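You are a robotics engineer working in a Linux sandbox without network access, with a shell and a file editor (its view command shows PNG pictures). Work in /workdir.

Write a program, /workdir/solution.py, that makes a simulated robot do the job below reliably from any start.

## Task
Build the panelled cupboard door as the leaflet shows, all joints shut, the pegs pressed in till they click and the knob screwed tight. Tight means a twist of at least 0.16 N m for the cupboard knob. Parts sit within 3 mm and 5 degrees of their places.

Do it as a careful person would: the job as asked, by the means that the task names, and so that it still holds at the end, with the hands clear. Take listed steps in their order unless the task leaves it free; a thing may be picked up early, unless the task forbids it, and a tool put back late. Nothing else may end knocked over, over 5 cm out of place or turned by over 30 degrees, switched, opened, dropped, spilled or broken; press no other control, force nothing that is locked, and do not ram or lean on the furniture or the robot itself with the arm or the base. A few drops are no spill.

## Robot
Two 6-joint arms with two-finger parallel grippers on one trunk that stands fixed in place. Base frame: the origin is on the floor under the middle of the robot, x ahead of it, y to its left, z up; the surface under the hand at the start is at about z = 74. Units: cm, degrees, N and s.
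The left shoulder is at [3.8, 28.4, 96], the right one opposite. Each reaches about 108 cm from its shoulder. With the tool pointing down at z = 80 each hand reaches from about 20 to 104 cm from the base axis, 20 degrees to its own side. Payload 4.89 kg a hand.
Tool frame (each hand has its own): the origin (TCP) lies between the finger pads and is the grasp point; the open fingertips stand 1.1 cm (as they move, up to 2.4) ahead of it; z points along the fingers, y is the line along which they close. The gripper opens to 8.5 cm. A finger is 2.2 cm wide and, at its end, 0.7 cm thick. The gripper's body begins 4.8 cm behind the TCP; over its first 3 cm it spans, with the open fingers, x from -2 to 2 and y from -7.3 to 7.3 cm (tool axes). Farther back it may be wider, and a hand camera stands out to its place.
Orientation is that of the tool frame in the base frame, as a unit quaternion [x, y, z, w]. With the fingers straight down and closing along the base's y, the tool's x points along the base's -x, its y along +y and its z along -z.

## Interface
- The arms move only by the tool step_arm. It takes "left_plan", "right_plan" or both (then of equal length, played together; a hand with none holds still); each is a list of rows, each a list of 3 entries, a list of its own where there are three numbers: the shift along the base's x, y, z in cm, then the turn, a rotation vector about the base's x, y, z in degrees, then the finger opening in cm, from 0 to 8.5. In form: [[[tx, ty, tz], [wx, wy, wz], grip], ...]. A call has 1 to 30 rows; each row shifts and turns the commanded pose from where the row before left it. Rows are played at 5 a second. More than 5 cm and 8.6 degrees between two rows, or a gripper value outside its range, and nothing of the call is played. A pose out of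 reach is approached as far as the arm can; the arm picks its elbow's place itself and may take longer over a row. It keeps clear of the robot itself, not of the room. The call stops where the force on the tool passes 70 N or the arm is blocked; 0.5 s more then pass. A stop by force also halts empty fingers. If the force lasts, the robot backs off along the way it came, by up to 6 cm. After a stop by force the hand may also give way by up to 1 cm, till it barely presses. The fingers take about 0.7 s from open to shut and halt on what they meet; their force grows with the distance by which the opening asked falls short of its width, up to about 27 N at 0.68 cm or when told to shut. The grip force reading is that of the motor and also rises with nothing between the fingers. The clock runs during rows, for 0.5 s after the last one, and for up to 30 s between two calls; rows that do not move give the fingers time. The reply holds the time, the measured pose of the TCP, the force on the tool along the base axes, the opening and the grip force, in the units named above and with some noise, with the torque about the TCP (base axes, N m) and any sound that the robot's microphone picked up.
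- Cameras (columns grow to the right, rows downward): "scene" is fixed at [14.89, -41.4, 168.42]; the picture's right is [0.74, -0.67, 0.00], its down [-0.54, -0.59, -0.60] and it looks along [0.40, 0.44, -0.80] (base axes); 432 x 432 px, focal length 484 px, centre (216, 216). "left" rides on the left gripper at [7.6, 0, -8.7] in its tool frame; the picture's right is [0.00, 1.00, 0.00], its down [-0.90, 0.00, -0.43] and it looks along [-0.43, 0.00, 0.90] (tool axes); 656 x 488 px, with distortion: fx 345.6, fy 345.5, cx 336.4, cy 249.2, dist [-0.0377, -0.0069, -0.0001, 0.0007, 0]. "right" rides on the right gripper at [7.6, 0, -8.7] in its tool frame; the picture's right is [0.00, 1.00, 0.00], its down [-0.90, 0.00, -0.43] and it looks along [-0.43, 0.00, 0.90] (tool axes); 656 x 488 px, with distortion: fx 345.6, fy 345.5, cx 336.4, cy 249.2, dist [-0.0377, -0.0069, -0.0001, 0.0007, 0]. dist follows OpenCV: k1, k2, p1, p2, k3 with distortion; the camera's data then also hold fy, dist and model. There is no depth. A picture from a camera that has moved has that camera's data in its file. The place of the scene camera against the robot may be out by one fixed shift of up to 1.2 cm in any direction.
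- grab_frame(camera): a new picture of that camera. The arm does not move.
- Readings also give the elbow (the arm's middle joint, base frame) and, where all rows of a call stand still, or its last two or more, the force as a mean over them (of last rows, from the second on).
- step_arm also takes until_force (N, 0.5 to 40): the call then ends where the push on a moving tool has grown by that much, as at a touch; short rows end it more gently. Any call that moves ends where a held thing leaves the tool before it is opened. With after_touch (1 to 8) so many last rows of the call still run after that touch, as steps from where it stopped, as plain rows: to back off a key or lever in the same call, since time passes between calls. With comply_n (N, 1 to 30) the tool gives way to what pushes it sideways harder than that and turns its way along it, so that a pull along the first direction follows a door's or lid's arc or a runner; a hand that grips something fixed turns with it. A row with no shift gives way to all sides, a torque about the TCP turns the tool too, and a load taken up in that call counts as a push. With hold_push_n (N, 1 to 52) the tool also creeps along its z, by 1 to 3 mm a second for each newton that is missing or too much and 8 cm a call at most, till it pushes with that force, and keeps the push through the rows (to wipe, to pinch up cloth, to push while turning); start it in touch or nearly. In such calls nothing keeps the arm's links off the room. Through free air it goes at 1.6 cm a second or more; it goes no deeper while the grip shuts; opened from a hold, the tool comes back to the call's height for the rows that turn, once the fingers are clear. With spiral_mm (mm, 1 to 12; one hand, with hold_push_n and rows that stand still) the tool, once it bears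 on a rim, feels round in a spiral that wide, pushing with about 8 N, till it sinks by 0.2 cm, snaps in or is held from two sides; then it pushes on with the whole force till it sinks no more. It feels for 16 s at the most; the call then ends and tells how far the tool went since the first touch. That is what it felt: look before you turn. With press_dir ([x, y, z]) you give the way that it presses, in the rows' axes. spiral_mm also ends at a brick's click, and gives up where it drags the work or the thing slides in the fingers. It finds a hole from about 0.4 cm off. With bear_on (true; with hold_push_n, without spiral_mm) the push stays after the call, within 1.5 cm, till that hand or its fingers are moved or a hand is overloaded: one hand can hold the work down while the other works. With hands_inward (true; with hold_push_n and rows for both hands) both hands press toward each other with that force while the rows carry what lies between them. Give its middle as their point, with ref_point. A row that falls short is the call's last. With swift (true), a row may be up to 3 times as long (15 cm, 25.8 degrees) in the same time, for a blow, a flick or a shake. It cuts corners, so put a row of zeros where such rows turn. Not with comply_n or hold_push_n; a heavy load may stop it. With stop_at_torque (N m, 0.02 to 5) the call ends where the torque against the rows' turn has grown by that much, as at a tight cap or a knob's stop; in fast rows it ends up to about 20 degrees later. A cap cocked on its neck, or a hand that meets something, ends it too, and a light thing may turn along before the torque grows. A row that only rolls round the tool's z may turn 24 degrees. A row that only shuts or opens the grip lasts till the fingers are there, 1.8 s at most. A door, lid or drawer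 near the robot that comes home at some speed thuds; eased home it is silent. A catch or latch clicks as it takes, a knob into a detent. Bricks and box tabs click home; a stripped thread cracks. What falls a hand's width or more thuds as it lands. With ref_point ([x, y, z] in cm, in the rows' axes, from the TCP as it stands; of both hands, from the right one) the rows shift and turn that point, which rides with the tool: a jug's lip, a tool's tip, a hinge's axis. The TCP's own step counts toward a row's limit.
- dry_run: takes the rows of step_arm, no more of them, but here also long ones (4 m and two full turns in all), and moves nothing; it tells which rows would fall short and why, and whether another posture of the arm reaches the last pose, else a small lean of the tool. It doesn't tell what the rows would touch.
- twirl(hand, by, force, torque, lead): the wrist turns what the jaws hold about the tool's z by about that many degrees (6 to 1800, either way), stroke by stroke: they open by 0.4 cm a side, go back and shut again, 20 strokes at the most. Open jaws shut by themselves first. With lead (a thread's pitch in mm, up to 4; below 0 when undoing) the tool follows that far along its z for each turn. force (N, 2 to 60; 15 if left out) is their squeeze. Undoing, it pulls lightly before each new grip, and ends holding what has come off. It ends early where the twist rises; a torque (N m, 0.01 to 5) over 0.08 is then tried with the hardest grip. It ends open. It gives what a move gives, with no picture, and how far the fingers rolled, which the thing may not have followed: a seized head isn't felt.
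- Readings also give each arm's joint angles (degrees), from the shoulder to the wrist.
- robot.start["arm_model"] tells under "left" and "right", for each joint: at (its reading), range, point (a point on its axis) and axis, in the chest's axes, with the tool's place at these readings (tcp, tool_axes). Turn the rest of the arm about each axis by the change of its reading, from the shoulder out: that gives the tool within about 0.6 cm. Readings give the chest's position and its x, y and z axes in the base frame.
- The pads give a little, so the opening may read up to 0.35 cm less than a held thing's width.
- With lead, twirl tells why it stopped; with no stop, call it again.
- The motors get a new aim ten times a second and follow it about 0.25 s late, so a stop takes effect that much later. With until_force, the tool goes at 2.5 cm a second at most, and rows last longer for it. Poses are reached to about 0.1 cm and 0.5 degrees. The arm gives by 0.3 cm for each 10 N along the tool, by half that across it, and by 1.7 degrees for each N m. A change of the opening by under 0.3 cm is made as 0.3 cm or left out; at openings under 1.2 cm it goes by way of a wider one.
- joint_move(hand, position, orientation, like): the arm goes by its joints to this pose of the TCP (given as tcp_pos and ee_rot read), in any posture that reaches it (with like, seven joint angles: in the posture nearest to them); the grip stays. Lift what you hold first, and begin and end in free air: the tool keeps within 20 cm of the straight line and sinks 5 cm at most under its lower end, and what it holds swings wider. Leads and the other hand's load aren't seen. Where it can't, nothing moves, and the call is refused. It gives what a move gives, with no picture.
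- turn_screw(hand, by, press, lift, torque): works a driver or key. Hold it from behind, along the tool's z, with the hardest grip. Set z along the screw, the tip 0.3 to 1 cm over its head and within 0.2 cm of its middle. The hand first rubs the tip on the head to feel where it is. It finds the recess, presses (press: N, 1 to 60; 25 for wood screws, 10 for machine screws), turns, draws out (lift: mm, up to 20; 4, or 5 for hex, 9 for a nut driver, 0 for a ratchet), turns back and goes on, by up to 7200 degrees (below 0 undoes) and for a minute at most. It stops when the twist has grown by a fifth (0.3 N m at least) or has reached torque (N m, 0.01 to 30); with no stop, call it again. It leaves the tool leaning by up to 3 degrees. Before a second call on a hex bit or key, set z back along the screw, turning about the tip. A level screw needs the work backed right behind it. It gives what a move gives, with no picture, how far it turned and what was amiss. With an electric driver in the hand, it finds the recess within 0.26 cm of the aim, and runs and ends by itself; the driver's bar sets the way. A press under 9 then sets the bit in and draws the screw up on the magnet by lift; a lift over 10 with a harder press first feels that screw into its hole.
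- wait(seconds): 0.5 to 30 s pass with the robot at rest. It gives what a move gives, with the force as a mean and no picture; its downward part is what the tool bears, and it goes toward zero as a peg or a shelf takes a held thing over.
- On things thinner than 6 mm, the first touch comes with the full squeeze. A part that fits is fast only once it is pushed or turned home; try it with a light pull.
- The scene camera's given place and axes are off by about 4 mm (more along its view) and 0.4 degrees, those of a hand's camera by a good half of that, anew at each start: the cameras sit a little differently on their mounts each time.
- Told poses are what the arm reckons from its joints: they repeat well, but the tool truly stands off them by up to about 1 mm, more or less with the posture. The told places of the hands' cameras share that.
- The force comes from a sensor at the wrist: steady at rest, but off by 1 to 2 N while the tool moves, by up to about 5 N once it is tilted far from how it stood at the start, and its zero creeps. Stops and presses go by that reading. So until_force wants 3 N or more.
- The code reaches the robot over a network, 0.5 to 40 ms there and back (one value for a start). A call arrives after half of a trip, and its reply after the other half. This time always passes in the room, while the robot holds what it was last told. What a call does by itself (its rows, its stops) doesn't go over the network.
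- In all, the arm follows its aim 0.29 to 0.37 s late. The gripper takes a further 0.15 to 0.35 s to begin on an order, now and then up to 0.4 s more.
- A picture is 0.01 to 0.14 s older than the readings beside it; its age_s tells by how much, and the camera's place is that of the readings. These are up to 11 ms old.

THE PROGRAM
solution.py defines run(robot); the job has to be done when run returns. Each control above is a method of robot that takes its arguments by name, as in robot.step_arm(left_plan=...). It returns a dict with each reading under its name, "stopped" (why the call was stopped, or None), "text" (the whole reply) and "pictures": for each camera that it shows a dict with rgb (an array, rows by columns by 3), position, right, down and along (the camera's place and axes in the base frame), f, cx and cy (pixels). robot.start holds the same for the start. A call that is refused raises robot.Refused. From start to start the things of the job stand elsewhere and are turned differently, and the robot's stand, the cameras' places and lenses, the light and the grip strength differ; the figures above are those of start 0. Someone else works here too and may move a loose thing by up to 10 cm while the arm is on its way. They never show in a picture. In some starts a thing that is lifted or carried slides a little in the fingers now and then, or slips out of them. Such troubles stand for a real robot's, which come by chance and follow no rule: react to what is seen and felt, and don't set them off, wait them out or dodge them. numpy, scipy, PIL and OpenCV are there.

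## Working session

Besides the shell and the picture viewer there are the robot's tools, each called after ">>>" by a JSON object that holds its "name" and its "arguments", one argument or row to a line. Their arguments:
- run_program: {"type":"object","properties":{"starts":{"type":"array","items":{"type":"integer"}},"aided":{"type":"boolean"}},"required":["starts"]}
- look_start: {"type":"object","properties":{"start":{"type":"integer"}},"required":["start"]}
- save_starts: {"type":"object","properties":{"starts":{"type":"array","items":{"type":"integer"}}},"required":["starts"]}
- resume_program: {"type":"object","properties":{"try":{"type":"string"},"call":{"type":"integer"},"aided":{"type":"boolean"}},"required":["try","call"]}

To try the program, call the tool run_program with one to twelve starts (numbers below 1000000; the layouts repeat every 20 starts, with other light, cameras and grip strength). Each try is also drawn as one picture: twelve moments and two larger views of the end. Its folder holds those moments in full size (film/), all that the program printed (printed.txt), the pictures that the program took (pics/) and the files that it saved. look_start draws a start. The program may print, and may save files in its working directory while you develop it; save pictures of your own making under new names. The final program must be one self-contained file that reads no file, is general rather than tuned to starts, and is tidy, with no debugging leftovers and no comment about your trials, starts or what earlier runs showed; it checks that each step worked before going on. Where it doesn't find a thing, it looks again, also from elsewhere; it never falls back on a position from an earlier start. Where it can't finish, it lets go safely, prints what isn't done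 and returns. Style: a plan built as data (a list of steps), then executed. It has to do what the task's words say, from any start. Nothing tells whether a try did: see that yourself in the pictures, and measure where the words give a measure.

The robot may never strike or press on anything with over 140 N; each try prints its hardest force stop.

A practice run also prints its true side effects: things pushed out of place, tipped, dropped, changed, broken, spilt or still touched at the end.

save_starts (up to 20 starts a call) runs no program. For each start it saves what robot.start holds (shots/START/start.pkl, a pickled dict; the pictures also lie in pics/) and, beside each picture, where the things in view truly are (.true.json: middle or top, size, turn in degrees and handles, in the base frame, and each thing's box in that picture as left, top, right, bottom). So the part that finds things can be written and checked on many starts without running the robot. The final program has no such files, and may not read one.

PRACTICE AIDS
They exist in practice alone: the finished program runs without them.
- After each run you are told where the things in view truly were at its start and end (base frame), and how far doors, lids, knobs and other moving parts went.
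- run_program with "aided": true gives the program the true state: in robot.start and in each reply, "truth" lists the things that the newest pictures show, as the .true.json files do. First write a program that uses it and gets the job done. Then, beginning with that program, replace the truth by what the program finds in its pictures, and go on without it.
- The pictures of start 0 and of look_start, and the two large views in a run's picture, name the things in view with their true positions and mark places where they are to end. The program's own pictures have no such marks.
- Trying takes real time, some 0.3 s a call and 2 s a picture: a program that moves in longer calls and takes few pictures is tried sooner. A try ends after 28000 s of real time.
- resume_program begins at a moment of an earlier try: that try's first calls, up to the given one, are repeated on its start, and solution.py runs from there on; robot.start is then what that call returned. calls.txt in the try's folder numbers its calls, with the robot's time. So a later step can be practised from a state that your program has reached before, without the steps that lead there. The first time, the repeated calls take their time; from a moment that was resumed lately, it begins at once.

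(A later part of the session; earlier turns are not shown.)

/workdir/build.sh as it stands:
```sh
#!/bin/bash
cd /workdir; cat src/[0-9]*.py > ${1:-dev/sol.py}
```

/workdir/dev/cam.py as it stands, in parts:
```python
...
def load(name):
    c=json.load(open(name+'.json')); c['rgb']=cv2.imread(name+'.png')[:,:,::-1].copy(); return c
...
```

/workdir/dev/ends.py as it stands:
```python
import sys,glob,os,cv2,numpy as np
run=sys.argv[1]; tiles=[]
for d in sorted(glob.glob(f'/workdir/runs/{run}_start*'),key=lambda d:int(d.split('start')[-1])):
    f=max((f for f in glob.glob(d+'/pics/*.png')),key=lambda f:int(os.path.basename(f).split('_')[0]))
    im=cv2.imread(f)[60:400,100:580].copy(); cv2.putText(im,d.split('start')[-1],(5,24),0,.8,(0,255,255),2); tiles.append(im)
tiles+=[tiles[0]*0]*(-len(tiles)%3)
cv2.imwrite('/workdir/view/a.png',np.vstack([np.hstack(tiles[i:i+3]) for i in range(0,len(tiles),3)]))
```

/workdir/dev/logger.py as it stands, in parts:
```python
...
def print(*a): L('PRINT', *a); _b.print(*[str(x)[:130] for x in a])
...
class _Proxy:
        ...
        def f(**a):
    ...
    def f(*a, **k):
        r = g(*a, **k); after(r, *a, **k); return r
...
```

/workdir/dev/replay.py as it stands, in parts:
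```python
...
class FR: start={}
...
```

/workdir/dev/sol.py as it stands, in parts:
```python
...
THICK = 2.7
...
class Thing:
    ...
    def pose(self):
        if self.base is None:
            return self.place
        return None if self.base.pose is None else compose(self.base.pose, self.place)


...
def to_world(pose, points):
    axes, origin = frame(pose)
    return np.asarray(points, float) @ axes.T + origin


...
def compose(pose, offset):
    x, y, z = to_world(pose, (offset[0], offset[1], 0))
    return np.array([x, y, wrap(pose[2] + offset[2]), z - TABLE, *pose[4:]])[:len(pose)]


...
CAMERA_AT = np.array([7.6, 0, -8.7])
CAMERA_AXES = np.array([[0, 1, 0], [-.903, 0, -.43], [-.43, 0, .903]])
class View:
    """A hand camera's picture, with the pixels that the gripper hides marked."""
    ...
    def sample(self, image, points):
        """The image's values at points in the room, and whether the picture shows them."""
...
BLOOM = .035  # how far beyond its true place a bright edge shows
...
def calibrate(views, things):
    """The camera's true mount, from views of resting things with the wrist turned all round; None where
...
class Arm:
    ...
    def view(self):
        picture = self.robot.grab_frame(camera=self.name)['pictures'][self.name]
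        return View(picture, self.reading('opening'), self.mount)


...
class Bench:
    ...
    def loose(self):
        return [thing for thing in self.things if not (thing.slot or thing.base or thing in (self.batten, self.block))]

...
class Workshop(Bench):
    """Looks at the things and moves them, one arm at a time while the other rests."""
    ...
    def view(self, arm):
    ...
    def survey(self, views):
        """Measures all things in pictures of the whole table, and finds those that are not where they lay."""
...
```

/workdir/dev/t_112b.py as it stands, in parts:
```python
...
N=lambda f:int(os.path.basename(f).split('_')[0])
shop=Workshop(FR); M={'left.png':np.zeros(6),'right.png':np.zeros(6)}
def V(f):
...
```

>>> {"name": "run_program", "arguments": {
  "starts": [132,133,134,135,136,137,138,139,140,141,142,143],
  "aided": false
}}

```text
start 132: the program ran to its end; ended at 1035 s after 459 calls; force stops 0; side effects: none; picture: runs/056_start132/film.png
truly, at the start (base frame, cm): hinge stile middle [88.6, 2.9, 75.3], turned -93.0 degrees; knob stile middle [79.7, -37.5, 75.9], turned -173.0 degrees; end rail middle [63.2, 1.4, 75.3], turned 4.0 degrees; dark middle rail middle [66.8, 29.5, 75.3], turned -69.0 degrees; end rail middle [92.1, 39.1, 75.3], turned -115.0 degrees; raised panel middle [72.9, 11.6, 75.3], turned -176.0 degrees; raised panel middle [66.5, -23.8, 75.3], turned -173.0 degrees; joint peg middle [82.0, -17.3, 76.9], turned -105.0 degrees; joint peg middle [81.1, -20.8, 76.9], turned -105.0 degrees; joint peg middle [80.2, -24.3, 76.9], turned -105.0 degrees; joint peg middle [85.5, -18.2, 76.9], turned -105.0 degrees; joint peg middle [84.6, -21.7, 76.9], turned -105.0 degrees; joint peg middle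 [83.7, -25.2, 76.9], turned -105.0 degrees; cupboard knob middle [76.0, -4.5, 75.6], turned 108.0 degrees
truly, at the end (base frame, cm): hinge stile middle [89.5, 2.5, 75.3], turned -90.0 degrees; knob stile middle [73.1, 2.6, 75.9], turned 90.0 degrees; end rail middle [81.3, 15.1, 75.3], turned 90.0 degrees; dark middle rail middle [81.3, 2.6, 75.3], turned -90.0 degrees; end rail middle [81.3, -9.9, 75.3], turned -90.0 degrees; raised panel middle [81.3, 8.8, 75.3], turned -90.0 degrees; raised panel middle [81.4, -3.6, 75.3], turned -90.0 degrees; joint peg middle [88.8, 15.0, 76.5], turned -55.0 degrees; joint peg middle [73.8, 15.1, 76.5], turned -120.0 degrees; joint peg middle [73.8, 2.6, 76.5], turned -75.0 degrees; joint peg middle [88.8, 2.5, 76.5], turned -119.0 degrees; joint peg middle [73.8, -9.9, 76.5], turned -90.0 degrees; cupboard knob middle [72.9, -3.6, 78.3], turned 117.0 degrees
The door is built.

start 133: the program ran to its end; ended at 1033 s after 480 calls; force stops 0; side effects: none; picture: runs/056_start133/film.png
truly, at the start (base frame, cm): hinge stile middle [79.0, -5.4, 75.3], turned -88.0 degrees; knob stile middle [85.0, -43.7, 75.9], turned 169.0 degrees; end rail middle [67.3, 27.3, 75.3], turned -46.0 degrees; dark middle rail middle [69.1, 8.4, 75.3], turned -180.0 degrees; end rail middle [52.5, 29.0, 75.3], turned 11.0 degrees; raised panel middle [84.7, 31.9, 75.3], turned 140.0 degrees; raised panel middle [56.7, -26.0, 75.3], turned -85.0 degrees; joint peg middle [75.9, -27.4, 76.9], turned -94.0 degrees; joint peg middle [75.6, -31.0, 76.9], turned -94.0 degrees; joint peg middle [75.4, -34.6, 76.9], turned -94.0 degrees; joint peg middle [79.5, -27.7, 76.9], turned -94.0 degrees; joint peg middle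 [79.2, -31.3, 76.9], turned -94.0 degrees; joint peg middle [79.0, -34.8, 76.9], turned -94.0 degrees; cupboard knob middle [59.2, -12.8, 75.6], turned 164.0 degrees; joint peg block middle [77.4, -31.1, 75.0], turned -94.0 degrees
truly, at the end (base frame, cm): hinge stile middle [79.5, -5.5, 75.3], turned -90.0 degrees; knob stile middle [63.1, -5.4, 75.9], turned 90.0 degrees; end rail middle [71.3, 7.1, 75.3], turned 90.0 degrees; dark middle rail middle [71.3, -5.4, 75.3], turned -90.0 degrees; end rail middle [71.3, -17.9, 75.3], turned -90.0 degrees; raised panel middle [71.3, -11.6, 75.3], turned 90.0 degrees; raised panel middle [71.3, 0.8, 75.3], turned -90.0 degrees; joint peg middle [78.8, 7.0, 76.5], turned -60.0 degrees; joint peg middle [78.8, -5.5, 76.5], turned -135.0 degrees; joint peg middle [78.8, -18.0, 76.5], turned -72.0 degrees; joint peg middle [63.8, -17.9, 76.5], turned -76.0 degrees; cupboard knob middle [62.9, -11.6, 78.3], turned 164.0 degrees
right rail: the fingers shut to 0.0 cm, which is not the panel
The door is built.

start 134: the program ran to its end; ended at 1180 s after 574 calls; force stops 0; side effects: none; picture: runs/056_start134/film.png
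truly, at the start (base frame, cm): hinge stile middle [65.1, 4.3, 75.3], turned -1.0 degrees; knob stile middle [82.6, -43.4, 75.9], turned -11.0 degrees; end rail middle [69.6, 12.1, 75.3], turned 88.0 degrees; dark middle rail middle [61.1, 24.1, 75.3], turned -90.0 degrees; end rail middle [72.0, 37.7, 75.3], turned -93.0 degrees; raised panel middle [78.3, 27.0, 75.3], turned 87.0 degrees; raised panel middle [61.3, -21.9, 75.3], turned 169.0 degrees; joint peg middle [76.3, -22.6, 76.9], turned -110.0 degrees; joint peg middle [75.0, -26.0, 76.9], turned -110.0 degrees; joint peg middle [73.8, -29.4, 76.9], turned -110.0 degrees; joint peg middle [79.6, -23.8, 76.9], turned -110.0 degrees; joint peg middle [78.4, -27.2, 76.9], turned -110.0 degrees; joint peg middle [77.2, -30.6, 76.9], turned -110.0 degrees; cupboard knob middle [75.2, -5.7, 75.6], turned -52.0 degrees; joint peg block middle [76.7, -26.6, 75.0], turned -110.0 degrees; door leaflet middle [93.9, -3.0, 87.3], turned -90.0 degrees
truly, at the end (base frame, cm): hinge stile middle [79.5, -2.1, 75.3], turned -90.0 degrees; knob stile middle [63.1, -2.1, 75.9], turned 90.0 degrees; end rail middle [71.3, 10.4, 75.3], turned 90.0 degrees; dark middle rail middle [71.3, -2.1, 75.3], turned -90.0 degrees; end rail middle [71.3, -14.6, 75.3], turned -90.0 degrees; raised panel middle [71.3, 4.3, 75.3], turned 91.0 degrees; raised panel middle [71.4, -8.2, 75.3], turned 90.0 degrees; joint peg middle [78.8, 10.4, 76.5], turned -60.0 degrees; joint peg middle [78.8, -14.6, 76.5], turned -75.0 degrees; joint peg middle [63.8, -2.1, 76.5], turned -75.0 degrees; joint peg middle [78.8, -2.1, 76.5], turned -132.0 degrees; joint peg middle [63.8, 10.4, 76.5], turned -120.0 degrees; joint peg middle [63.8,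 -14.6, 76.5], turned -90.0 degrees; cupboard knob middle [62.9, -8.3, 78.3], turned -40.0 degrees
middle rail: the fingers shut to 0.0 cm, which is not the dark rail
middle rail: the fingers shut to 0.0 cm, which is not the dark rail
The door is built.

start 135: the program ran to its end; ended at 1072 s after 498 calls; force stops 0; side effects: none; picture: runs/056_start135/film.png
truly, at the start (base frame, cm): hinge stile middle [80.8, 5.5, 75.3], turned 86.0 degrees; knob stile middle [74.3, -35.0, 75.9], turned 9.0 degrees; end rail middle [64.5, -3.4, 75.3], turned -135.0 degrees; dark middle rail middle [70.0, 35.8, 75.3], turned -93.0 degrees; end rail middle [64.9, 16.1, 75.3], turned 166.0 degrees; raised panel middle [74.1, 47.6, 75.3], turned 66.0 degrees; raised panel middle [63.1, -18.1, 75.3], turned 86.0 degrees; joint peg middle [82.4, -17.4, 76.9], turned -91.0 degrees; joint peg middle [82.3, -21.0, 76.9], turned -91.0 degrees; joint peg middle [82.3, -24.6, 76.9], turned -91.0 degrees; joint peg middle [86.0, -17.5, 76.9], turned -91.0 degrees; joint peg middle [85.9, -21.1, 76.9], turned -91.0 degrees; joint peg middle [85.9, -24.7, 76.9], turned -91.0 degrees; cupboard knob middle [102.9, -20.2, 75.6], turned 165.0 degrees; joint peg block middle [84.1, -21.0, 75.0], turned -91.0 degrees
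truly, at the end (base frame, cm): hinge stile middle [84.5, 5.7, 75.3], turned -90.0 degrees; knob stile middle [68.1, 5.7, 75.9], turned 90.0 degrees; end rail middle [76.3, -6.8, 75.3], turned -90.0 degrees; dark middle rail middle [76.3, 5.7, 75.3], turned -90.0 degrees; end rail middle [76.3, 18.2, 75.3], turned 90.0 degrees; raised panel middle [76.4, -0.5, 75.3], turned 90.0 degrees; raised panel middle [76.3, 12.0, 75.3], turned 90.0 degrees; joint peg middle [83.8, 18.2, 76.5], turned -59.0 degrees; joint peg middle [83.8, -6.8, 76.5], turned -75.0 degrees; joint peg middle [68.8, -6.8, 76.5], turned -77.0 degrees; cupboard knob middle [67.9, -0.6, 78.3], turned -34.0 degrees
left rail: stopped in row 12 (left hand): the held thing left the tool; the commanded pose is now the measured one
The door is built.

start 136: the program ran to its end; ended at 1040 s after 490 calls; force stops 0; side effects: none; picture: runs/056_start136/film.png
truly, at the start (base frame, cm): hinge stile middle [83.1, -0.2, 75.3], turned -93.0 degrees; knob stile middle [69.6, -24.6, 75.9], turned 86.0 degrees; end rail middle [64.2, 16.2, 75.3], turned 45.0 degrees; dark middle rail middle [64.6, 31.5, 75.3], turned -107.0 degrees; end rail middle [62.3, 43.3, 75.3], turned -103.0 degrees; raised panel middle [83.1, 34.1, 75.3], turned 7.0 degrees; raised panel middle [70.3, -0.1, 75.3], turned -72.0 degrees; joint peg middle [80.8, -26.7, 76.9], turned -69.0 degrees; joint peg middle [82.1, -30.0, 76.9], turned -69.0 degrees; joint peg middle [83.4, -33.4, 76.9], turned -69.0 degrees; joint peg middle [84.2, -25.4, 76.9], turned -69.0 degrees; joint peg middle [85.4, -28.7, 76.9], turned -69.0 degrees; joint peg middle [86.7, -32.1, 76.9], turned -69.0 degrees; cupboard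 knob middle [62.2, -20.4, 75.6], turned 131.0 degrees; joint peg block middle [83.8, -29.4, 75.0], turned -69.0 degrees; door leaflet middle [98.9, 2.0, 87.3], turned -90.0 degrees
truly, at the end (base frame, cm): hinge stile middle [84.5, -0.5, 75.3], turned -90.0 degrees; knob stile middle [68.1, -0.5, 75.9], turned 90.0 degrees; end rail middle [76.3, 12.0, 75.3], turned 90.0 degrees; dark middle rail middle [76.3, -0.5, 75.3], turned -90.0 degrees; end rail middle [76.3, -13.0, 75.3], turned -90.0 degrees; raised panel middle [76.4, 5.8, 75.3], turned 90.0 degrees; raised panel middle [76.4, -6.7, 75.3], turned -90.0 degrees; joint peg middle [83.8, -0.5, 76.5], turned -16.0 degrees; joint peg middle [68.8, 12.0, 76.5], turned 0.0 degrees; joint peg middle [68.8, -0.5, 76.5], turned -30.0 degrees; joint peg middle [83.8, 12.0, 76.5], turned -60.0 degrees; joint peg middle [83.8, -13.0, 76.5], turned -75.0 degrees; joint peg middle [68.8, -13.0, 76.5], turned -45.0 degrees; cupboard knob middle [67.9, -6.8, 78.3], turned 139.0 degrees
The door is built.

start 137: the program ran to its end; ended at 987 s after 458 calls; force stops 0; side effects: none; picture: runs/056_start137/film.png
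truly, at the start (base frame, cm): hinge stile middle [74.7, 0.4, 75.3], turned -87.0 degrees; knob stile middle [70.5, -39.1, 75.9], turned 13.0 degrees; end rail middle [58.8, 18.1, 75.3], turned -58.0 degrees; dark middle rail middle [63.1, 34.0, 75.3], turned -58.0 degrees; end rail middle [62.5, 47.8, 75.3], turned -110.0 degrees; raised panel middle [88.6, 37.6, 75.3], turned 12.0 degrees; raised panel middle [57.5, -12.1, 75.3], turned 61.0 degrees; joint peg middle [72.6, -21.4, 76.9], turned -108.0 degrees; joint peg middle [71.4, -24.8, 76.9], turned -108.0 degrees; joint peg middle [70.3, -28.2, 76.9], turned -108.0 degrees; joint peg middle [76.0, -22.5, 76.9], turned -108.0 degrees; joint peg middle [74.9, -25.9, 76.9], turned -108.0 degrees; joint peg middle [73.7, -29.3, 76.9], turned -108.0 degrees; cupboard knob middle [63.0, -26.0, 75.6], turned -44.0 degrees; joint peg block middle [73.2, -25.3, 75.0], turned -108.0 degrees; door leaflet middle [93.9, 2.0, 87.3], turned -90.0 degrees
truly, at the end (base frame, cm): hinge stile middle [79.5, 0.6, 75.3], turned -90.0 degrees; knob stile middle [63.1, 0.5, 75.9], turned 90.0 degrees; end rail middle [71.3, 13.1, 75.3], turned 90.0 degrees; dark middle rail middle [71.3, 0.6, 75.3], turned -90.0 degrees; end rail middle [71.3, -11.9, 75.3], turned -90.0 degrees; raised panel middle [71.3, -5.6, 75.3], turned 90.0 degrees; raised panel middle [71.3, 6.6, 75.3], turned -90.0 degrees; joint peg middle [78.8, 13.1, 76.5], turned -60.0 degrees; joint peg middle [63.8, 13.0, 76.5], turned -120.0 degrees; joint peg middle [63.8, 0.5, 76.5], turned -75.0 degrees; joint peg middle [78.8, 0.6, 76.5], turned -134.0 degrees; joint peg middle [78.8, -11.9, 76.5], turned -75.0 degrees; joint peg middle [63.8, -12.0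, 76.5], turned -90.0 degrees; cupboard knob middle [62.9, -5.7, 78.3], turned -15.0 degrees
The door is built.

start 138: the program ran to its end; ended at 1062 s after 489 calls; force stops 0; side effects: none; picture: runs/056_start138/film.png
truly, at the start (base frame, cm): hinge stile middle [56.5, -0.2, 75.3], turned -125.0 degrees; knob stile middle [67.8, -42.3, 75.9], turned 176.0 degrees; end rail middle [61.6, 21.1, 75.3], turned 106.0 degrees; dark middle rail middle [46.9, 29.9, 75.3], turned 169.0 degrees; end rail middle [55.7, 46.3, 75.3], turned -80.0 degrees; raised panel middle [77.8, 36.1, 75.3], turned 128.0 degrees; raised panel middle [53.1, -28.4, 75.3], turned 31.0 degrees; joint peg middle [73.1, -25.0, 76.9], turned -125.0 degrees; joint peg middle [71.0, -28.0, 76.9], turned -125.0 degrees; joint peg middle [68.9, -30.9, 76.9], turned -125.0 degrees; joint peg middle [76.0, -27.1, 76.9], turned -125.0 degrees; joint peg middle [73.9, -30.1, 76.9], turned -125.0 degrees; joint peg middle [71.8, -33.0, 76.9], turned -125.0 degrees; cupboard knob middle [83.3, -29.4, 75.6], turned -149.0 degrees; joint peg block middle [72.4, -29.0, 75.0], turned -125.0 degrees; door leaflet middle [88.9, 2.0, 87.3], turned -90.0 degrees
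truly, at the end (base frame, cm): hinge stile middle [74.5, 1.9, 75.3], turned -90.0 degrees; knob stile middle [58.1, 1.9, 75.9], turned 90.0 degrees; end rail middle [66.3, 14.4, 75.3], turned 90.0 degrees; dark middle rail middle [66.3, 1.9, 75.3], turned 90.0 degrees; end rail middle [66.3, -10.6, 75.3], turned -90.0 degrees; raised panel middle [66.4, -4.3, 75.3], turned 90.0 degrees; raised panel middle [66.3, 8.3, 75.3], turned 90.0 degrees; joint peg middle [73.8, 14.4, 76.5], turned -60.0 degrees; joint peg middle [73.8, -10.6, 76.5], turned -121.0 degrees; joint peg middle [73.8, 1.9, 76.5], turned -119.0 degrees; joint peg middle [58.8, 1.9, 76.5], turned -120.0 degrees; joint peg middle [58.8, -10.6, 76.5], turned -105.0 degrees; cupboard knob middle [57.9, -4.4, 78.3], turned -119.0 degrees; joint peg block middle [72.5, -29.0, 75.0], turned -125.0 degrees
right rail: the end rail is not seen where it lay
The door is built.

start 139: the program ran to its end; ended at 1046 s after 515 calls; force stops 0; side effects: none; picture: runs/056_start139/film.png
truly, at the start (base frame, cm): hinge stile middle [89.4, -8.0, 75.3], turned -90.0 degrees; knob stile middle [81.2, -49.8, 75.9], turned -167.0 degrees; end rail middle [81.4, -6.7, 75.3], turned -12.0 degrees; dark middle rail middle [68.0, -1.9, 75.3], turned -147.0 degrees; end rail middle [72.1, 33.9, 75.3], turned -97.0 degrees; raised panel middle [76.7, 17.2, 75.3], turned -36.0 degrees; raised panel middle [67.6, -24.6, 75.3], turned -5.0 degrees; joint peg middle [82.8, -30.9, 76.9], turned -116.0 degrees; joint peg middle [81.2, -34.1, 76.9], turned -116.0 degrees; joint peg middle [79.6, -37.3, 76.9], turned -116.0 degrees; joint peg middle [86.0, -32.5, 76.9], turned -116.0 degrees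; joint peg middle [84.4, -35.7, 76.9], turned -116.0 degrees; joint peg middle [82.9, -38.9, 76.9], turned -116.0 degrees; cupboard knob middle [104.8, -35.6, 75.6], turned -167.0 degrees; joint peg block middle [82.8, -34.9, 75.0], turned -116.0 degrees
truly, at the end (base frame, cm): hinge stile middle [89.5, -8.4, 75.3], turned -90.0 degrees; knob stile middle [73.1, -8.3, 75.9], turned 90.0 degrees; end rail middle [81.3, -20.9, 75.3], turned -90.0 degrees; dark middle rail middle [81.3, -8.4, 75.3], turned -90.0 degrees; end rail middle [81.3, 4.1, 75.3], turned 90.0 degrees; raised panel middle [81.3, -2.0, 75.3], turned -90.0 degrees; raised panel middle [81.3, -14.5, 75.3], turned 90.0 degrees; joint peg middle [88.8, 4.1, 76.5], turned -15.0 degrees; joint peg middle [73.8, -8.3, 76.5], turned -88.0 degrees; joint peg middle [73.8, -20.8, 76.5], turned -105.0 degrees; cupboard knob middle [72.9, -14.6, 78.3], turned -3.0 degrees
The door is built.

start 140: the program ran to its end; ended at 1164 s after 540 calls; force stops 0; side effects: none; picture: runs/056_start140/film.png
truly, at the start (base frame, cm): hinge stile middle [66.2, 3.6, 75.3], turned -44.0 degrees; knob stile middle [77.8, -35.7, 75.9], turned 172.0 degrees; end rail middle [53.2, 44.4, 75.3], turned -160.0 degrees; dark middle rail middle [68.7, 46.3, 75.3], turned 14.0 degrees; end rail middle [60.1, 26.5, 75.3], turned 104.0 degrees; raised panel middle [82.0, 42.6, 75.3], turned -178.0 degrees; raised panel middle [57.3, -20.9, 75.3], turned -111.0 degrees; joint peg middle [71.5, -14.1, 76.9], turned -99.0 degrees; joint peg middle [70.9, -17.7, 76.9], turned -99.0 degrees; joint peg middle [70.3, -21.2, 76.9], turned -99.0 degrees; joint peg middle [75.0, -14.7, 76.9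], turned -99.0 degrees; joint peg middle [74.5, -18.3, 76.9], turned -99.0 degrees; joint peg middle [73.9, -21.8, 76.9], turned -99.0 degrees; cupboard knob middle [91.9, -24.3, 75.6], turned -133.0 degrees; joint peg block middle [72.7, -18.0, 75.0], turned -99.0 degrees
truly, at the end (base frame, cm): hinge stile middle [79.5, 6.9, 75.3], turned -90.0 degrees; knob stile middle [63.1, 6.8, 75.9], turned 90.0 degrees; end rail middle [71.3, -5.6, 75.3], turned -90.0 degrees; dark middle rail middle [71.3, 6.9, 75.3], turned -90.0 degrees; end rail middle [71.3, 19.4, 75.3], turned 90.0 degrees; raised panel middle [71.3, 0.8, 75.3], turned 91.0 degrees; raised panel middle [71.3, 13.3, 75.3], turned -90.0 degrees; joint peg middle [78.8, 19.4, 76.5], turned -90.0 degrees; joint peg middle [78.8, -5.6, 76.5], turned -74.0 degrees; joint peg middle [63.8, -5.7, 76.5], turned -90.0 degrees; cupboard knob middle [62.9, 0.6, 78.3], turned -179.0 degrees
left panel: stopped in row 4 (left hand): the held thing left the tool; the commanded pose is now the measured one
knob stile: stopped in row 4 (right hand): the held thing left the tool; the commanded pose is now the measured one
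The door is built.

start 141: the program ran to its end; ended at 1095 s after 501 calls; force stops 0; side effects: none; picture: runs/056_start141/film.png
truly, at the start (base frame, cm): hinge stile middle [82.0, 13.3, 75.3], turned -97.0 degrees; knob stile middle [84.2, -28.6, 75.9], turned 9.0 degrees; end rail middle [63.7, 32.1, 75.3], turned -135.0 degrees; dark middle rail middle [60.4, 52.5, 75.3], turned 171.0 degrees; end rail middle [77.8, 56.7, 75.3], turned -128.0 degrees; raised panel middle [80.8, 40.8, 75.3], turned 175.0 degrees; raised panel middle [66.5, 13.9, 75.3], turned 52.0 degrees; joint peg middle [64.3, -3.8, 76.9], turned -68.0 degrees; joint peg middle [65.7, -7.1, 76.9], turned -68.0 degrees; joint peg middle [67.1, -10.4, 76.9], turned -68.0 degrees; joint peg middle [67.7, -2.4, 76.9], turned -68.0 degrees; joint peg middle [69.0, -5.7, 76.9], turned -68.0 degrees; joint peg middle [70.4, -9.1, 76.9], turned -68.0 degrees; cupboard knob middle [62.1, -22.6, 75.6], turned 146.0 degrees; joint peg block middle [67.4, -6.4, 75.0], turned -68.0 degrees
truly, at the end (base frame, cm): hinge stile middle [84.5, 16.6, 75.3], turned -90.0 degrees; knob stile middle [68.1, 16.6, 75.9], turned 90.0 degrees; end rail middle [76.3, 29.1, 75.3], turned 90.0 degrees; dark middle rail middle [76.3, 16.6, 75.3], turned 90.0 degrees; end rail middle [76.3, 4.1, 75.3], turned -90.0 degrees; raised panel middle [76.3, 22.8, 75.3], turned 91.0 degrees; raised panel middle [76.3, 10.4, 75.3], turned 90.0 degrees; joint peg middle [68.8, 29.1, 76.5], turned -30.0 degrees; joint peg middle [68.8, 16.6, 76.5], turned -45.0 degrees; joint peg middle [68.8, 4.1, 76.5], turned -45.0 degrees; joint peg middle [83.8, 29.1, 76.5], turned -45.0 degrees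; joint peg middle [83.8, 16.6, 76.5], turned -59.0 degrees; joint peg middle [83.8, 4.1, 76.5], turned -75.0 degrees; cupboard knob middle [67.9, 10.4, 78.3], turned -177.0 degrees
left panel: the fingers shut to 0.0 cm, which is not the panel
The door is built.

start 142: the program ran to its end; ended at 1072 s after 506 calls; force stops 0; side effects: none; picture: runs/056_start142/film.png
truly, at the start (base frame, cm): hinge stile middle [68.0, -0.1, 75.3], turned -91.0 degrees; knob stile middle [57.0, -43.2, 75.9], turned -178.0 degrees; end rail middle [53.5, 2.8, 75.3], turned 144.0 degrees; dark middle rail middle [46.0, 22.6, 75.3], turned 33.0 degrees; end rail middle [48.7, 43.6, 75.3], turned -104.0 degrees; raised panel middle [80.0, 38.8, 75.3], turned -68.0 degrees; raised panel middle [49.2, -24.0, 75.3], turned -81.0 degrees; joint peg middle [69.0, -22.3, 76.9], turned -113.0 degrees; joint peg middle [67.5, -25.6, 76.9], turned -113.0 degrees; joint peg middle [66.1, -28.9, 76.9], turned -113.0 degrees; joint peg middle [72.3, -23.7, 76.9], turned -113.0 degrees; joint peg middle [70.9, -27.0, 76.9], turned -113.0 degrees; joint peg middle [69.4, -30.3, 76.9], turned -113.0 degrees; cupboard knob middle [46.2, -9.6, 75.6], turned 9.0 degrees; joint peg block middle [69.2, -26.3, 75.0], turned -113.0 degrees; door leaflet middle [84.6, 3.1, 87.3], turned -90.0 degrees
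truly, at the end (base frame, cm): hinge stile middle [69.5, -0.4, 75.3], turned -90.0 degrees; knob stile middle [53.1, -0.4, 75.9], turned 90.0 degrees; end rail middle [61.3, 12.1, 75.3], turned 90.0 degrees; dark middle rail middle [61.3, -0.4, 75.3], turned 90.0 degrees; end rail middle [61.3, -12.9, 75.3], turned -90.0 degrees; raised panel middle [61.3, -6.5, 75.3], turned -90.0 degrees; raised panel middle [61.3, 6.0, 75.3], turned -90.0 degrees; joint peg middle [68.8, 12.1, 76.5], turned -61.0 degrees; joint peg middle [68.8, -12.9, 76.5], turned -75.0 degrees; joint peg middle [53.8, 12.1, 76.5], turned -105.0 degrees; joint peg middle [53.8, -12.9, 76.5], turned -90.0 degrees; cupboard knob middle [52.9, -6.7, 78.3], turned 10.0 degrees; joint peg block middle [69.2, -26.3, 75.0], turned -113.0 degrees
The door is built.

start 143: the program ran to its end; ended at 1118 s after 532 calls; force stops 0; side effects: none; picture: runs/056_start143/film.png
truly, at the start (base frame, cm): hinge stile middle [77.5, 1.3, 75.3], turned -91.0 degrees; knob stile middle [72.1, -40.8, 75.9], turned 178.0 degrees; end rail middle [57.6, 21.6, 75.3], turned -117.0 degrees; dark middle rail middle [64.7, 36.8, 75.3], turned -100.0 degrees; end rail middle [63.5, 3.8, 75.3], turned 139.0 degrees; raised panel middle [74.4, 23.8, 75.3], turned 90.0 degrees; raised panel middle [64.3, -16.4, 75.3], turned -175.0 degrees; joint peg middle [76.2, -25.2, 76.9], turned -88.0 degrees; joint peg middle [76.3, -28.8, 76.9], turned -88.0 degrees; joint peg middle [76.5, -32.4, 76.9], turned -88.0 degrees; joint peg middle [79.8, -25.0, 76.9], turned -88.0 degrees; joint peg middle [79.9, -28.6, 76.9], turned -88.0 degrees; joint peg middle [80.1, -32.2, 76.9], turned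 -88.0 degrees; cupboard knob middle [50.8, -26.6, 75.6], turned -130.0 degrees; joint peg block middle [78.1, -28.7, 75.0], turned -88.0 degrees; door leaflet middle [93.9, -3.0, 87.3], turned -90.0 degrees
truly, at the end (base frame, cm): hinge stile middle [79.5, 1.0, 75.3], turned -90.0 degrees; knob stile middle [63.1, 1.2, 75.9], turned 90.0 degrees; end rail middle [71.3, -11.4, 75.3], turned -91.0 degrees; dark middle rail middle [71.3, 1.0, 75.3], turned -91.0 degrees; end rail middle [71.3, 13.5, 75.3], turned 89.0 degrees; raised panel middle [71.3, 7.3, 75.3], turned 91.0 degrees; raised panel middle [71.4, -5.3, 75.3], turned 90.0 degrees; joint peg middle [78.8, 1.0, 76.5], turned -134.0 degrees; joint peg middle [63.8, 13.7, 76.5], turned -1.0 degrees; joint peg middle [63.8, 1.2, 76.5], turned -59.0 degrees; joint peg middle [78.8, 13.5, 76.5], turned -60.0 degrees; joint peg middle [78.8, -11.5, 76.5], turned -75.0 degrees; joint peg middle [63.8, -11.3, 76.5], turned -78.0 degrees; cupboard knob middle [62.9, -5.1, 78.3], turned 10.0 degrees
knob set: the fingers shut to 0.0 cm, which is not the knob
The door is built.
```

```bash
cd /workdir && md5sum solution.py runs/056_start132/solution.py && python3 dev/ends.py 056 && ls -la view/a.png
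```

```text
aa03cc4d97cd9059d52fbe768f3a4937  solution.py
aa03cc4d97cd9059d52fbe768f3a4937  runs/056_start132/solution.py
-rw-r--r-- 1 agent agent 2747523 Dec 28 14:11 view/a.png
```

```bash
cd /workdir && ./build.sh && cd dev && cat t_final.py && timeout 560 python3 t_final.py 056
```

```text
from replay import *
from multiprocessing import Pool
kinds={'hinge stile':STILE,'knob stile':STILE,'end rail':RAIL,'dark rail':DARK_RAIL,'panel':PANEL}
FIELD=Kind(((4.5,2.75,1.75,THICK),))
def one(d):
    fs=sorted((f for f in glob.glob(d+'/pics/*.png') if '/000_' not in f),key=lambda f:int(os.path.basename(f).split('_')[0]))
    shop=Workshop(FR)
    def V(f,m=np.zeros(6)):
        class A: view=staticmethod(lambda:View(load(f[:-4]),8.5,m))
        return shop.view(A)
    shop.survey([V(f) for f in fs[:8]])
    hand=fs[-1].split('_')[-1]; cal=[V(f) for f in fs[8:24] if f.endswith(hand)]
    c=np.mean([v.position for v in cal],0)[:2]
    mount=calibrate(cal,[(t.kind,t.pose) for t in shop.loose() if t is not shop.knob and np.linalg.norm(t.pose[:2]-c)<22])
    v=View(load(fs[-1][:-4]),8.5,mount)
    ax=np.linalg.lstsq(CAMERA_AXES,v.told[1],rcond=None)[0].T
    c=v.told[0]-ax@CAMERA_AT+ax@(1.9,0,19); door=compose((c[0],c[1],np.degrees(np.arctan2(-ax[0,1],ax[1,1]))),(12,0,0))
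    things=[(kinds[s.part],compose(door,s.place)) for s in SLOTS]
    got={i:fit(FIELD if i in (4,5) else STILE,things[i][1],[v],[t for j,t in enumerate(things) if j!=i] if i in (0,6) else [],.5) for i in (0,6,4,5)}
    h,k=got[0][0],got[6][0]; mid=compose(h,(0,8.2,-90)); ks=relative(mid,k)-(-8.2,0,-90)
    offs=[relative(mid,got[i][0])-(0,y,0) for i,y in ((4,6.25),(5,-6.25))]
    return ' '.join(map(str,(d.split('start')[-1],'knob stile (%+.2f,%+.2f) %+.1f'%tuple(ks),'panels',[f'{np.hypot(*o[:2]):.2f} ({o[0]:+.2f},{o[1]:+.2f}) {wrap(o[2],180):+.1f}' for o in offs],[round(float(g[1]),2) for g in got.values()])))
if __name__=='__main__':
    runs=sorted([d for r in sys.argv[1:] for d in glob.glob(f'/workdir/runs/{r}_start*')],key=lambda d:int(d.split('start')[-1]))
    with Pool(2) as p:
        for l in p.imap(one,runs): print(l,flush=True)
132 knob stile (-0.04,+0.14) -0.1 panels ['0.06 (+0.03,+0.05) +0.1', '0.08 (+0.04,+0.07) +0.1'] [0.39, 0.24, 0.89, 0.89]
133 knob stile (-0.05,+0.07) +0.0 panels ['0.07 (-0.06,+0.02) +0.4', '0.05 (-0.04,-0.03) -0.2'] [0.49, 0.43, 0.88, 0.89]
134 knob stile (-0.07,+0.06) +0.2 panels ['0.25 (-0.04,+0.24) +0.8', '0.16 (+0.05,+0.15) +0.1'] [0.33, 0.32, 0.89, 0.89]
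135 knob stile (-0.06,+0.07) +0.1 panels ['0.23 (+0.02,+0.23) +0.1', '0.11 (+0.09,+0.07) +0.2'] [0.3, 0.55, 0.86, 0.89]
136 knob stile (+0.03,+0.01) +0.1 panels ['0.11 (+0.10,+0.06) +0.1', '0.12 (+0.12,+0.03) +0.1'] [0.44, 0.5, 0.72, 0.89]
137 knob stile (+0.04,-0.04) +0.0 panels ['0.15 (+0.02,-0.15) +0.2', '0.10 (+0.09,+0.04) -0.1'] [0.42, 0.56, 0.71, 0.89]
138 knob stile (-0.07,-0.10) +0.1 panels ['0.15 (+0.01,+0.15) +0.4', '0.07 (+0.06,-0.04) +0.1'] [0.31, 0.28, 0.89, 0.89]
139 knob stile (-0.05,+0.23) -0.0 panels ['0.31 (-0.01,+0.31) +0.2', '0.24 (+0.05,+0.24) -0.2'] [0.52, 0.36, 0.88, 0.89]
140 knob stile (-0.11,-0.04) +0.1 panels ['0.34 (-0.05,+0.34) +0.3', '0.19 (-0.00,+0.19) +0.4'] [0.3, 0.26, 0.89, 0.89]
141 knob stile (-0.01,+0.02) +0.1 panels ['0.02 (+0.01,-0.02) +0.7', '0.09 (+0.03,-0.08) -0.0'] [0.4, 0.49, 0.84, 0.67]
142 knob stile (-0.12,-0.10) -0.0 panels ['0.07 (-0.01,+0.07) +0.1', '0.06 (-0.02,-0.06) +0.4'] [0.32, 0.3, 0.88, 0.89]
143 knob stile (-0.12,+0.24) +0.1 panels ['0.21 (-0.07,+0.20) +0.9', '0.11 (+0.10,-0.04) -0.5'] [0.27, 0.43, 0.89, 0.83]
```

View /workdir/view/a.png

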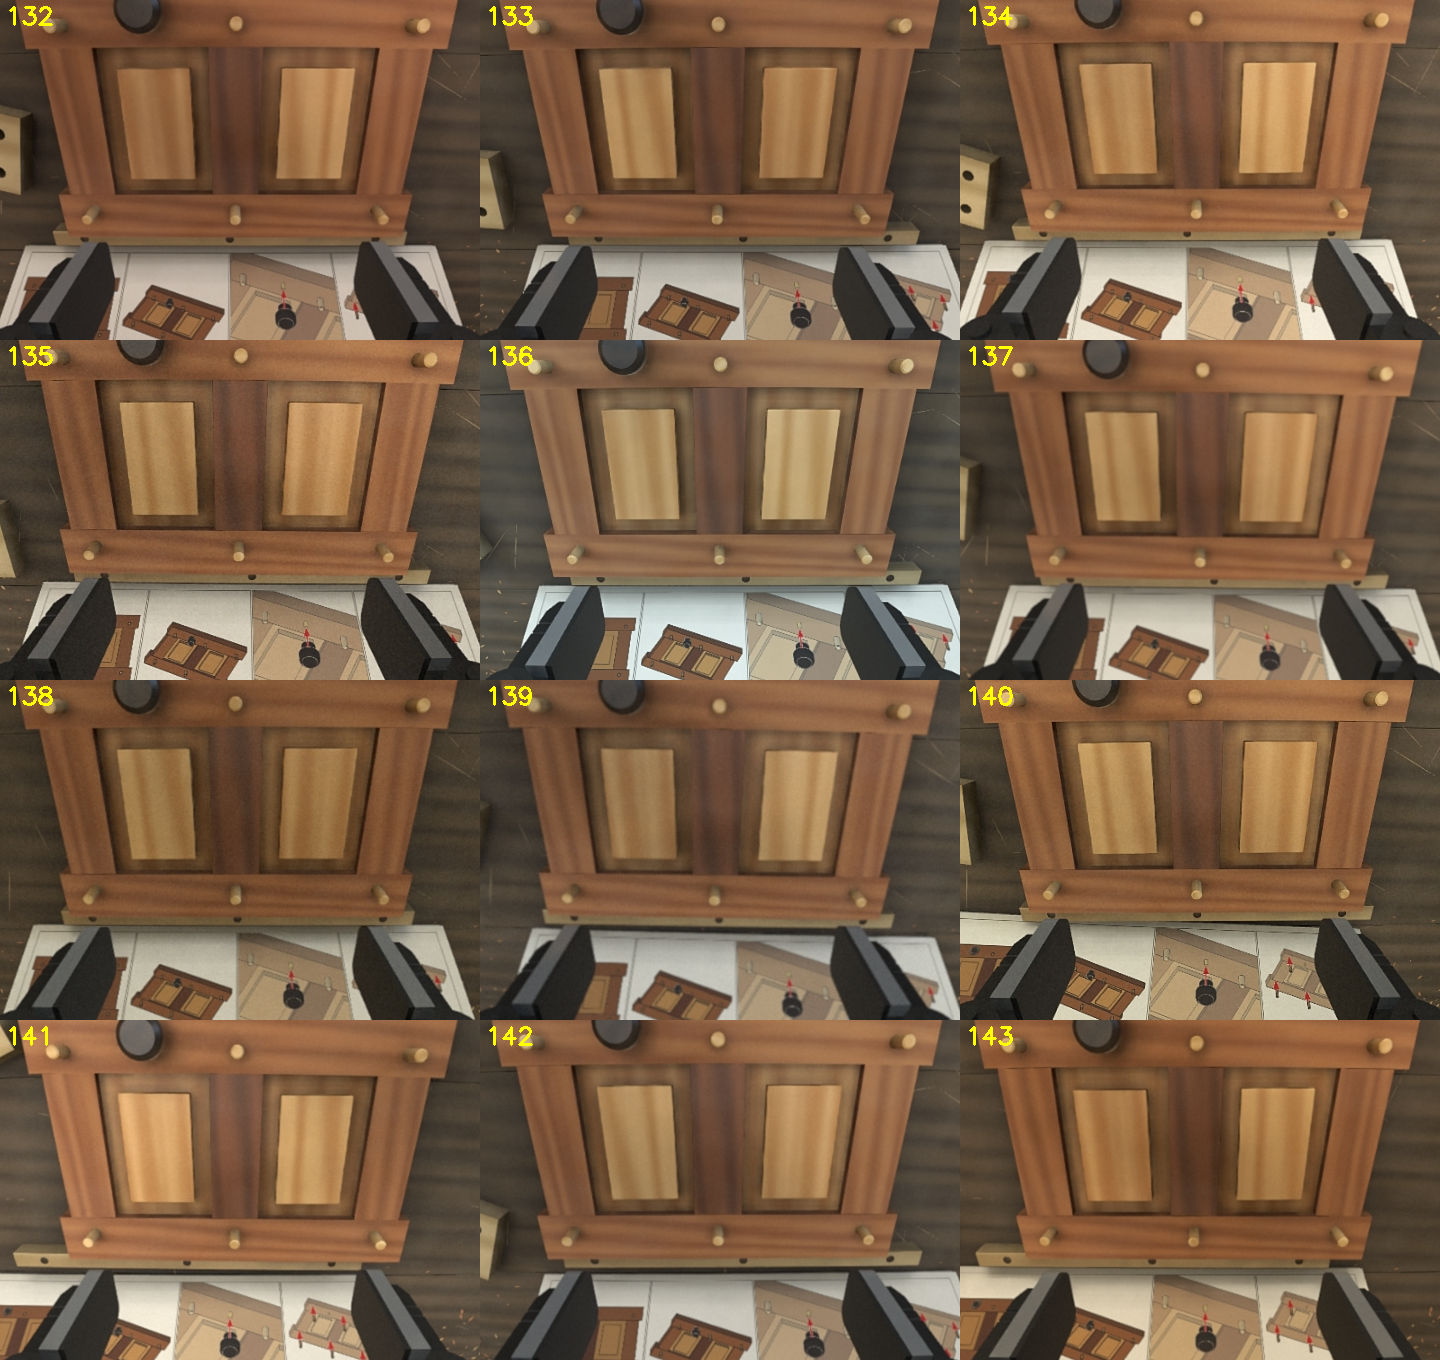

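```bash
cd /workdir/dev && cat replay.py && cat > t_exact.py <<'EOF'
"""Offsets of the finished door's parts in the hinge stile's frame, by sub-pixel edges at the top level."""
from replay import *
from multiprocessing import Pool
import pickle
def last_view(d):
    fs=sorted((f for f in glob.glob(d+'/pics/*.png') if '/000_' not in f),key=lambda f:int(os.path.basename(f).split('_')[0]))
    cache=f'/workdir/data/mount_{os.path.basename(d)}.pkl'
    if not os.path.exists(cache):
        shop=Workshop(FR)
        def V(f,m=np.zeros(6)):
            class A: view=staticmethod(lambda:View(load(f[:-4]),8.5,m))
            return shop.view(A)
        shop.survey([V(f) for f in fs[:8]]); M={}
        for hand in ('left.png','right.png'):
            cal=[V(f) for f in fs[8:24] if f.endswith(hand)]
            c=np.mean([v.position for v in cal],0)[:2]
            M[hand]=calibrate(cal,[(t.kind,t.pose) for t in shop.loose() if t is not shop.knob and np.linalg.norm(t.pose[:2]-c)<22])
        pickle.dump(M,open(cache,'wb'))
    M=pickle.load(open(cache,'rb'))
    v=View(load(fs[-1][:-4]),8.5,M[fs[-1].split('_')[-1]])
    ax=np.linalg.lstsq(CAMERA_AXES,v.told[1],rcond=None)[0].T
    c=v.told[0]-ax@CAMERA_AT+ax@(1.9,0,19)
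    return v,compose((c[0],c[1],np.degrees(np.arctan2(-ax[0,1],ax[1,1]))),(12,0,0))
def edge(v,door,axis,at,way,runs):
    """points (x,y) in door axes of the sharpest drop along way"""
    t=np.concatenate([np.arange(a,b,.1) for a,b in runs]); s=np.arange(-.6,.6,.01)
    P=np.zeros((len(t),len(s),3)); P[...,axis]=at+way*s; P[...,1-axis]=t[:,None]; P[...,2]=THICK
    val,sh=v.sample(v.red,to_world(door,P)); val=cv2.GaussianBlur(val,(0,0),sigmaX=1.5,sigmaY=2)
    g=np.maximum(-np.gradient(val,axis=1),0); pk=s[g.argmax(1)]; pk0=np.median(pk)
    w=(g*(abs(s-pk0)<.2))**3+1e-12; off=w@s/w.sum(1); ok=sh[:,60]&(abs(pk-pk0)<.15)
    return t[ok],(at+way*off)[ok]
def line(*es):
    """common slope and the mean level at t=mean"""
    A=np.vstack([np.column_stack([t,np.tile(np.eye(len(es))[i],(len(t),1))]) for i,(t,_) in enumerate(es)])
    b=np.concatenate([p for _,p in es]); r=least_squares(lambda x:A@x-b,np.linalg.lstsq(A,b,rcond=None)[0],loss='soft_l1',f_scale=.02).x
    return r[0],r[1:]
def measure(v,door):
    for _ in range(2):
        gaps=[(-10,-2.5),(2.5,10)]
        sl,(hx,)=line(edge(v,door,0,-4.4,-1,gaps))
        mid=lambda c,h,run:[np.median(edge(v,door,1,c+w*h,w,[run])[1]) for w in (1,-1)]
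        he=mid(0,15.5,(-4,-2.9))
        door=compose(door,(0,0,-np.degrees(sl))); door=compose(door,(hx+4.4+BLOOM,np.mean(he),0))
    r={}
    ke=mid(0,15.5,(-20.4,-18.8)); r['ks']=np.mean(ke); r['len']=(he[0]-he[1],ke[0]-ke[1])
    s,lv=line(*[edge(v,door,1,w*14.5,w,[(-15.9,-4.9)]) for w in (1,-1)]); r['shear']=-s*12; r['rails']=lv+s*-10.4-(14.5,-14.5)
    s2,(kx,)=line(edge(v,door,0,-16.4,1,gaps)); r['ksx']=kx+16.4-BLOOM; r['ksyaw']=-np.degrees(s2)
    r['panels']=[]
    for c in (6.25,-6.25):
        y=np.mean(mid(c,2.75,(-14.5,-6.3)))-c
        x=np.mean([np.median(edge(v,door,0,-10.4+w*4.5,w,[(c-2.4,c+2.4)])[1]) for w in (1,-1)])+10.4
        r['panels'].append((x,y))
    return r,door
def one(d):
    r,door=measure(*last_view(d)); (a,b),(c,e)=r['panels']
    return (f"{os.path.basename(d):13s} hinge y {compose(door,(-2.2,0,0))[1]:6.2f} yaw {door[2]:+.2f} | len {r['len'][0]:.2f} {r['len'][1]:.2f} | ks x {r['ksx']:+.2f} y {r['ks']:+.2f} (by rails {r['shear']:+.2f})"
            f" | rails {r['rails'][0]:+.2f} {r['rails'][1]:+.2f} | panels ({a:+.2f},{b:+.2f}) ({c:+.2f},{e:+.2f}) worst {max(np.hypot(a,b),np.hypot(c,e)):.2f}")
if __name__=='__main__':
    runs=sorted([d for r in sys.argv[1:] for d in glob.glob(f'/workdir/runs/{r}_start*')],key=lambda d:int(d.split('start')[-1]))
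    with Pool(2) as p:
        for l in p.imap(one,runs): print(l,flush=True)
EOF
timeout 570 python3 t_exact.py 056
```

```text
import sys,os,json,pickle,glob,re; sys.path.insert(0,'/workdir/dev')
from cam import load
from sol import *
import sol
np.set_printoptions(suppress=True,linewidth=200,precision=2)
src=open('/workdir/dev/logger.py').read(); exec(src[src.index('def _load'):src.index('PLAN = [_mk')])
class FR: start={}
def state(run,n):
    d=f'/workdir/runs/{run}/'; k=max(int(re.findall(r'state_(\d+)',f)[0]) for f in glob.glob(d+'state_*') if int(re.findall(r'state_(\d+)',f)[0])<=n)
    shop=Workshop(FR); _load(shop,pickle.load(open(d+f'state_{k}.pkl','rb'))); return shop
def pic(run,n,shop=None,opening=8.5):
    ns=[int(x) for x in re.findall(r'#(\d+) pic',open(f'/workdir/runs/{run}/log.txt').read())]
    fs=sorted((f for f in glob.glob(f'/workdir/runs/{run}/pics/*.png') if '/000_' not in f),key=lambda f:int(os.path.basename(f).split('_')[0])); assert len(fs)>=len(ns)-1,(len(fs),len(ns))
    f=fs[ns.index(n)]; h=f[:-4].split('_')[-1]
    shop=shop or state(run,n); arm=shop.arms[h=='right']
    class A: view=staticmethod(lambda:View(load(f[:-4]),opening,arm.mount))
    return shop.view(A)
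def draw(v,kind,pose,others=(),scale=2):
    im=cv2.resize(v.rgb[:,:,::-1].astype(np.uint8),None,fx=scale,fy=scale,interpolation=cv2.INTER_CUBIC)
    m=cv2.resize(v.open_pixels,None,fx=scale,fy=scale); im[m==0]=im[m==0]//2+np.uint8([60,0,0])
    for e in edges_in([v],kind,pose,others,0):
        e.lock(); ok=(abs(e.misfit(pose))<1.5)&(e.weight>.2)
        for p,o in zip(v.project(e.points),ok): cv2.circle(im,tuple(int(x) for x in (p+.5)*scale),1,(0,255,0) if o else (0,0,255),-1)
    return im
056_start132  hinge y   2.39 yaw -0.26 | len 31.18 31.19 | ks x -0.08 y +0.10 (by rails +0.01) | rails +0.10 -0.02 | panels (-0.05,+0.02) (-0.01,+0.12) worst 0.12
056_start133  hinge y  -5.51 yaw -0.28 | len 31.21 31.14 | ks x -0.10 y +0.09 (by rails -0.01) | rails +0.10 -0.01 | panels (-0.12,+0.03) (-0.09,+0.04) worst 0.12
056_start134  hinge y  -1.99 yaw -0.02 | len 31.27 31.20 | ks x -0.12 y -0.01 (by rails -0.04) | rails +0.06 -0.10 | panels (-0.10,+0.11) (-0.02,+0.10) worst 0.14
056_start135  hinge y   5.77 yaw -0.00 | len 31.24 31.16 | ks x -0.11 y -0.05 (by rails -0.02) | rails +0.03 -0.10 | panels (-0.06,+0.09) (+0.02,+0.01) worst 0.11
056_start136  hinge y  -0.57 yaw -0.30 | len 31.03 30.98 | ks x -0.05 y -0.00 (by rails -0.03) | rails -0.01 +0.01 | panels (+0.02,+0.03) (+0.02,+0.08) worst 0.09
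056_start137  hinge y   0.57 yaw -0.26 | len 31.03 31.04 | ks x -0.02 y -0.05 (by rails -0.01) | rails -0.05 +0.01 | panels (-0.09,-0.24) (-0.01,+0.07) worst 0.26
056_start138  hinge y   1.79 yaw -0.37 | len 31.25 31.21 | ks x -0.11 y +0.01 (by rails -0.01) | rails +0.10 -0.06 | panels (-0.05,+0.16) (-0.00,+0.06) worst 0.17
056_start139  hinge y  -8.53 yaw +0.16 | len 31.20 31.19 | ks x -0.09 y +0.11 (by rails +0.00) | rails +0.12 -0.02 | panels (-0.09,+0.20) (-0.04,+0.21) worst 0.22
056_start140  hinge y   6.78 yaw +0.12 | len 31.30 31.20 | ks x -0.16 y -0.11 (by rails -0.04) | rails +0.02 -0.15 | panels (-0.12,+0.15) (-0.06,+0.10) worst 0.19
056_start141  hinge y  16.56 yaw -0.08 | len 31.14 31.11 | ks x -0.06 y +0.01 (by rails -0.02) | rails +0.03 -0.03 | panels (-0.05,-0.06) (-0.07,-0.00) worst 0.08
056_start142  hinge y  -0.50 yaw -0.09 | len 31.35 31.21 | ks x -0.15 y -0.02 (by rails -0.01) | rails +0.14 -0.08 | panels (-0.09,+0.17) (-0.08,+0.14) worst 0.19
056_start143  hinge y   0.93 yaw -0.03 | len 31.26 31.17 | ks x -0.17 y +0.18 (by rails +0.12) | rails +0.13 -0.01 | panels (-0.12,+0.07) (+0.03,-0.05) worst 0.14
```

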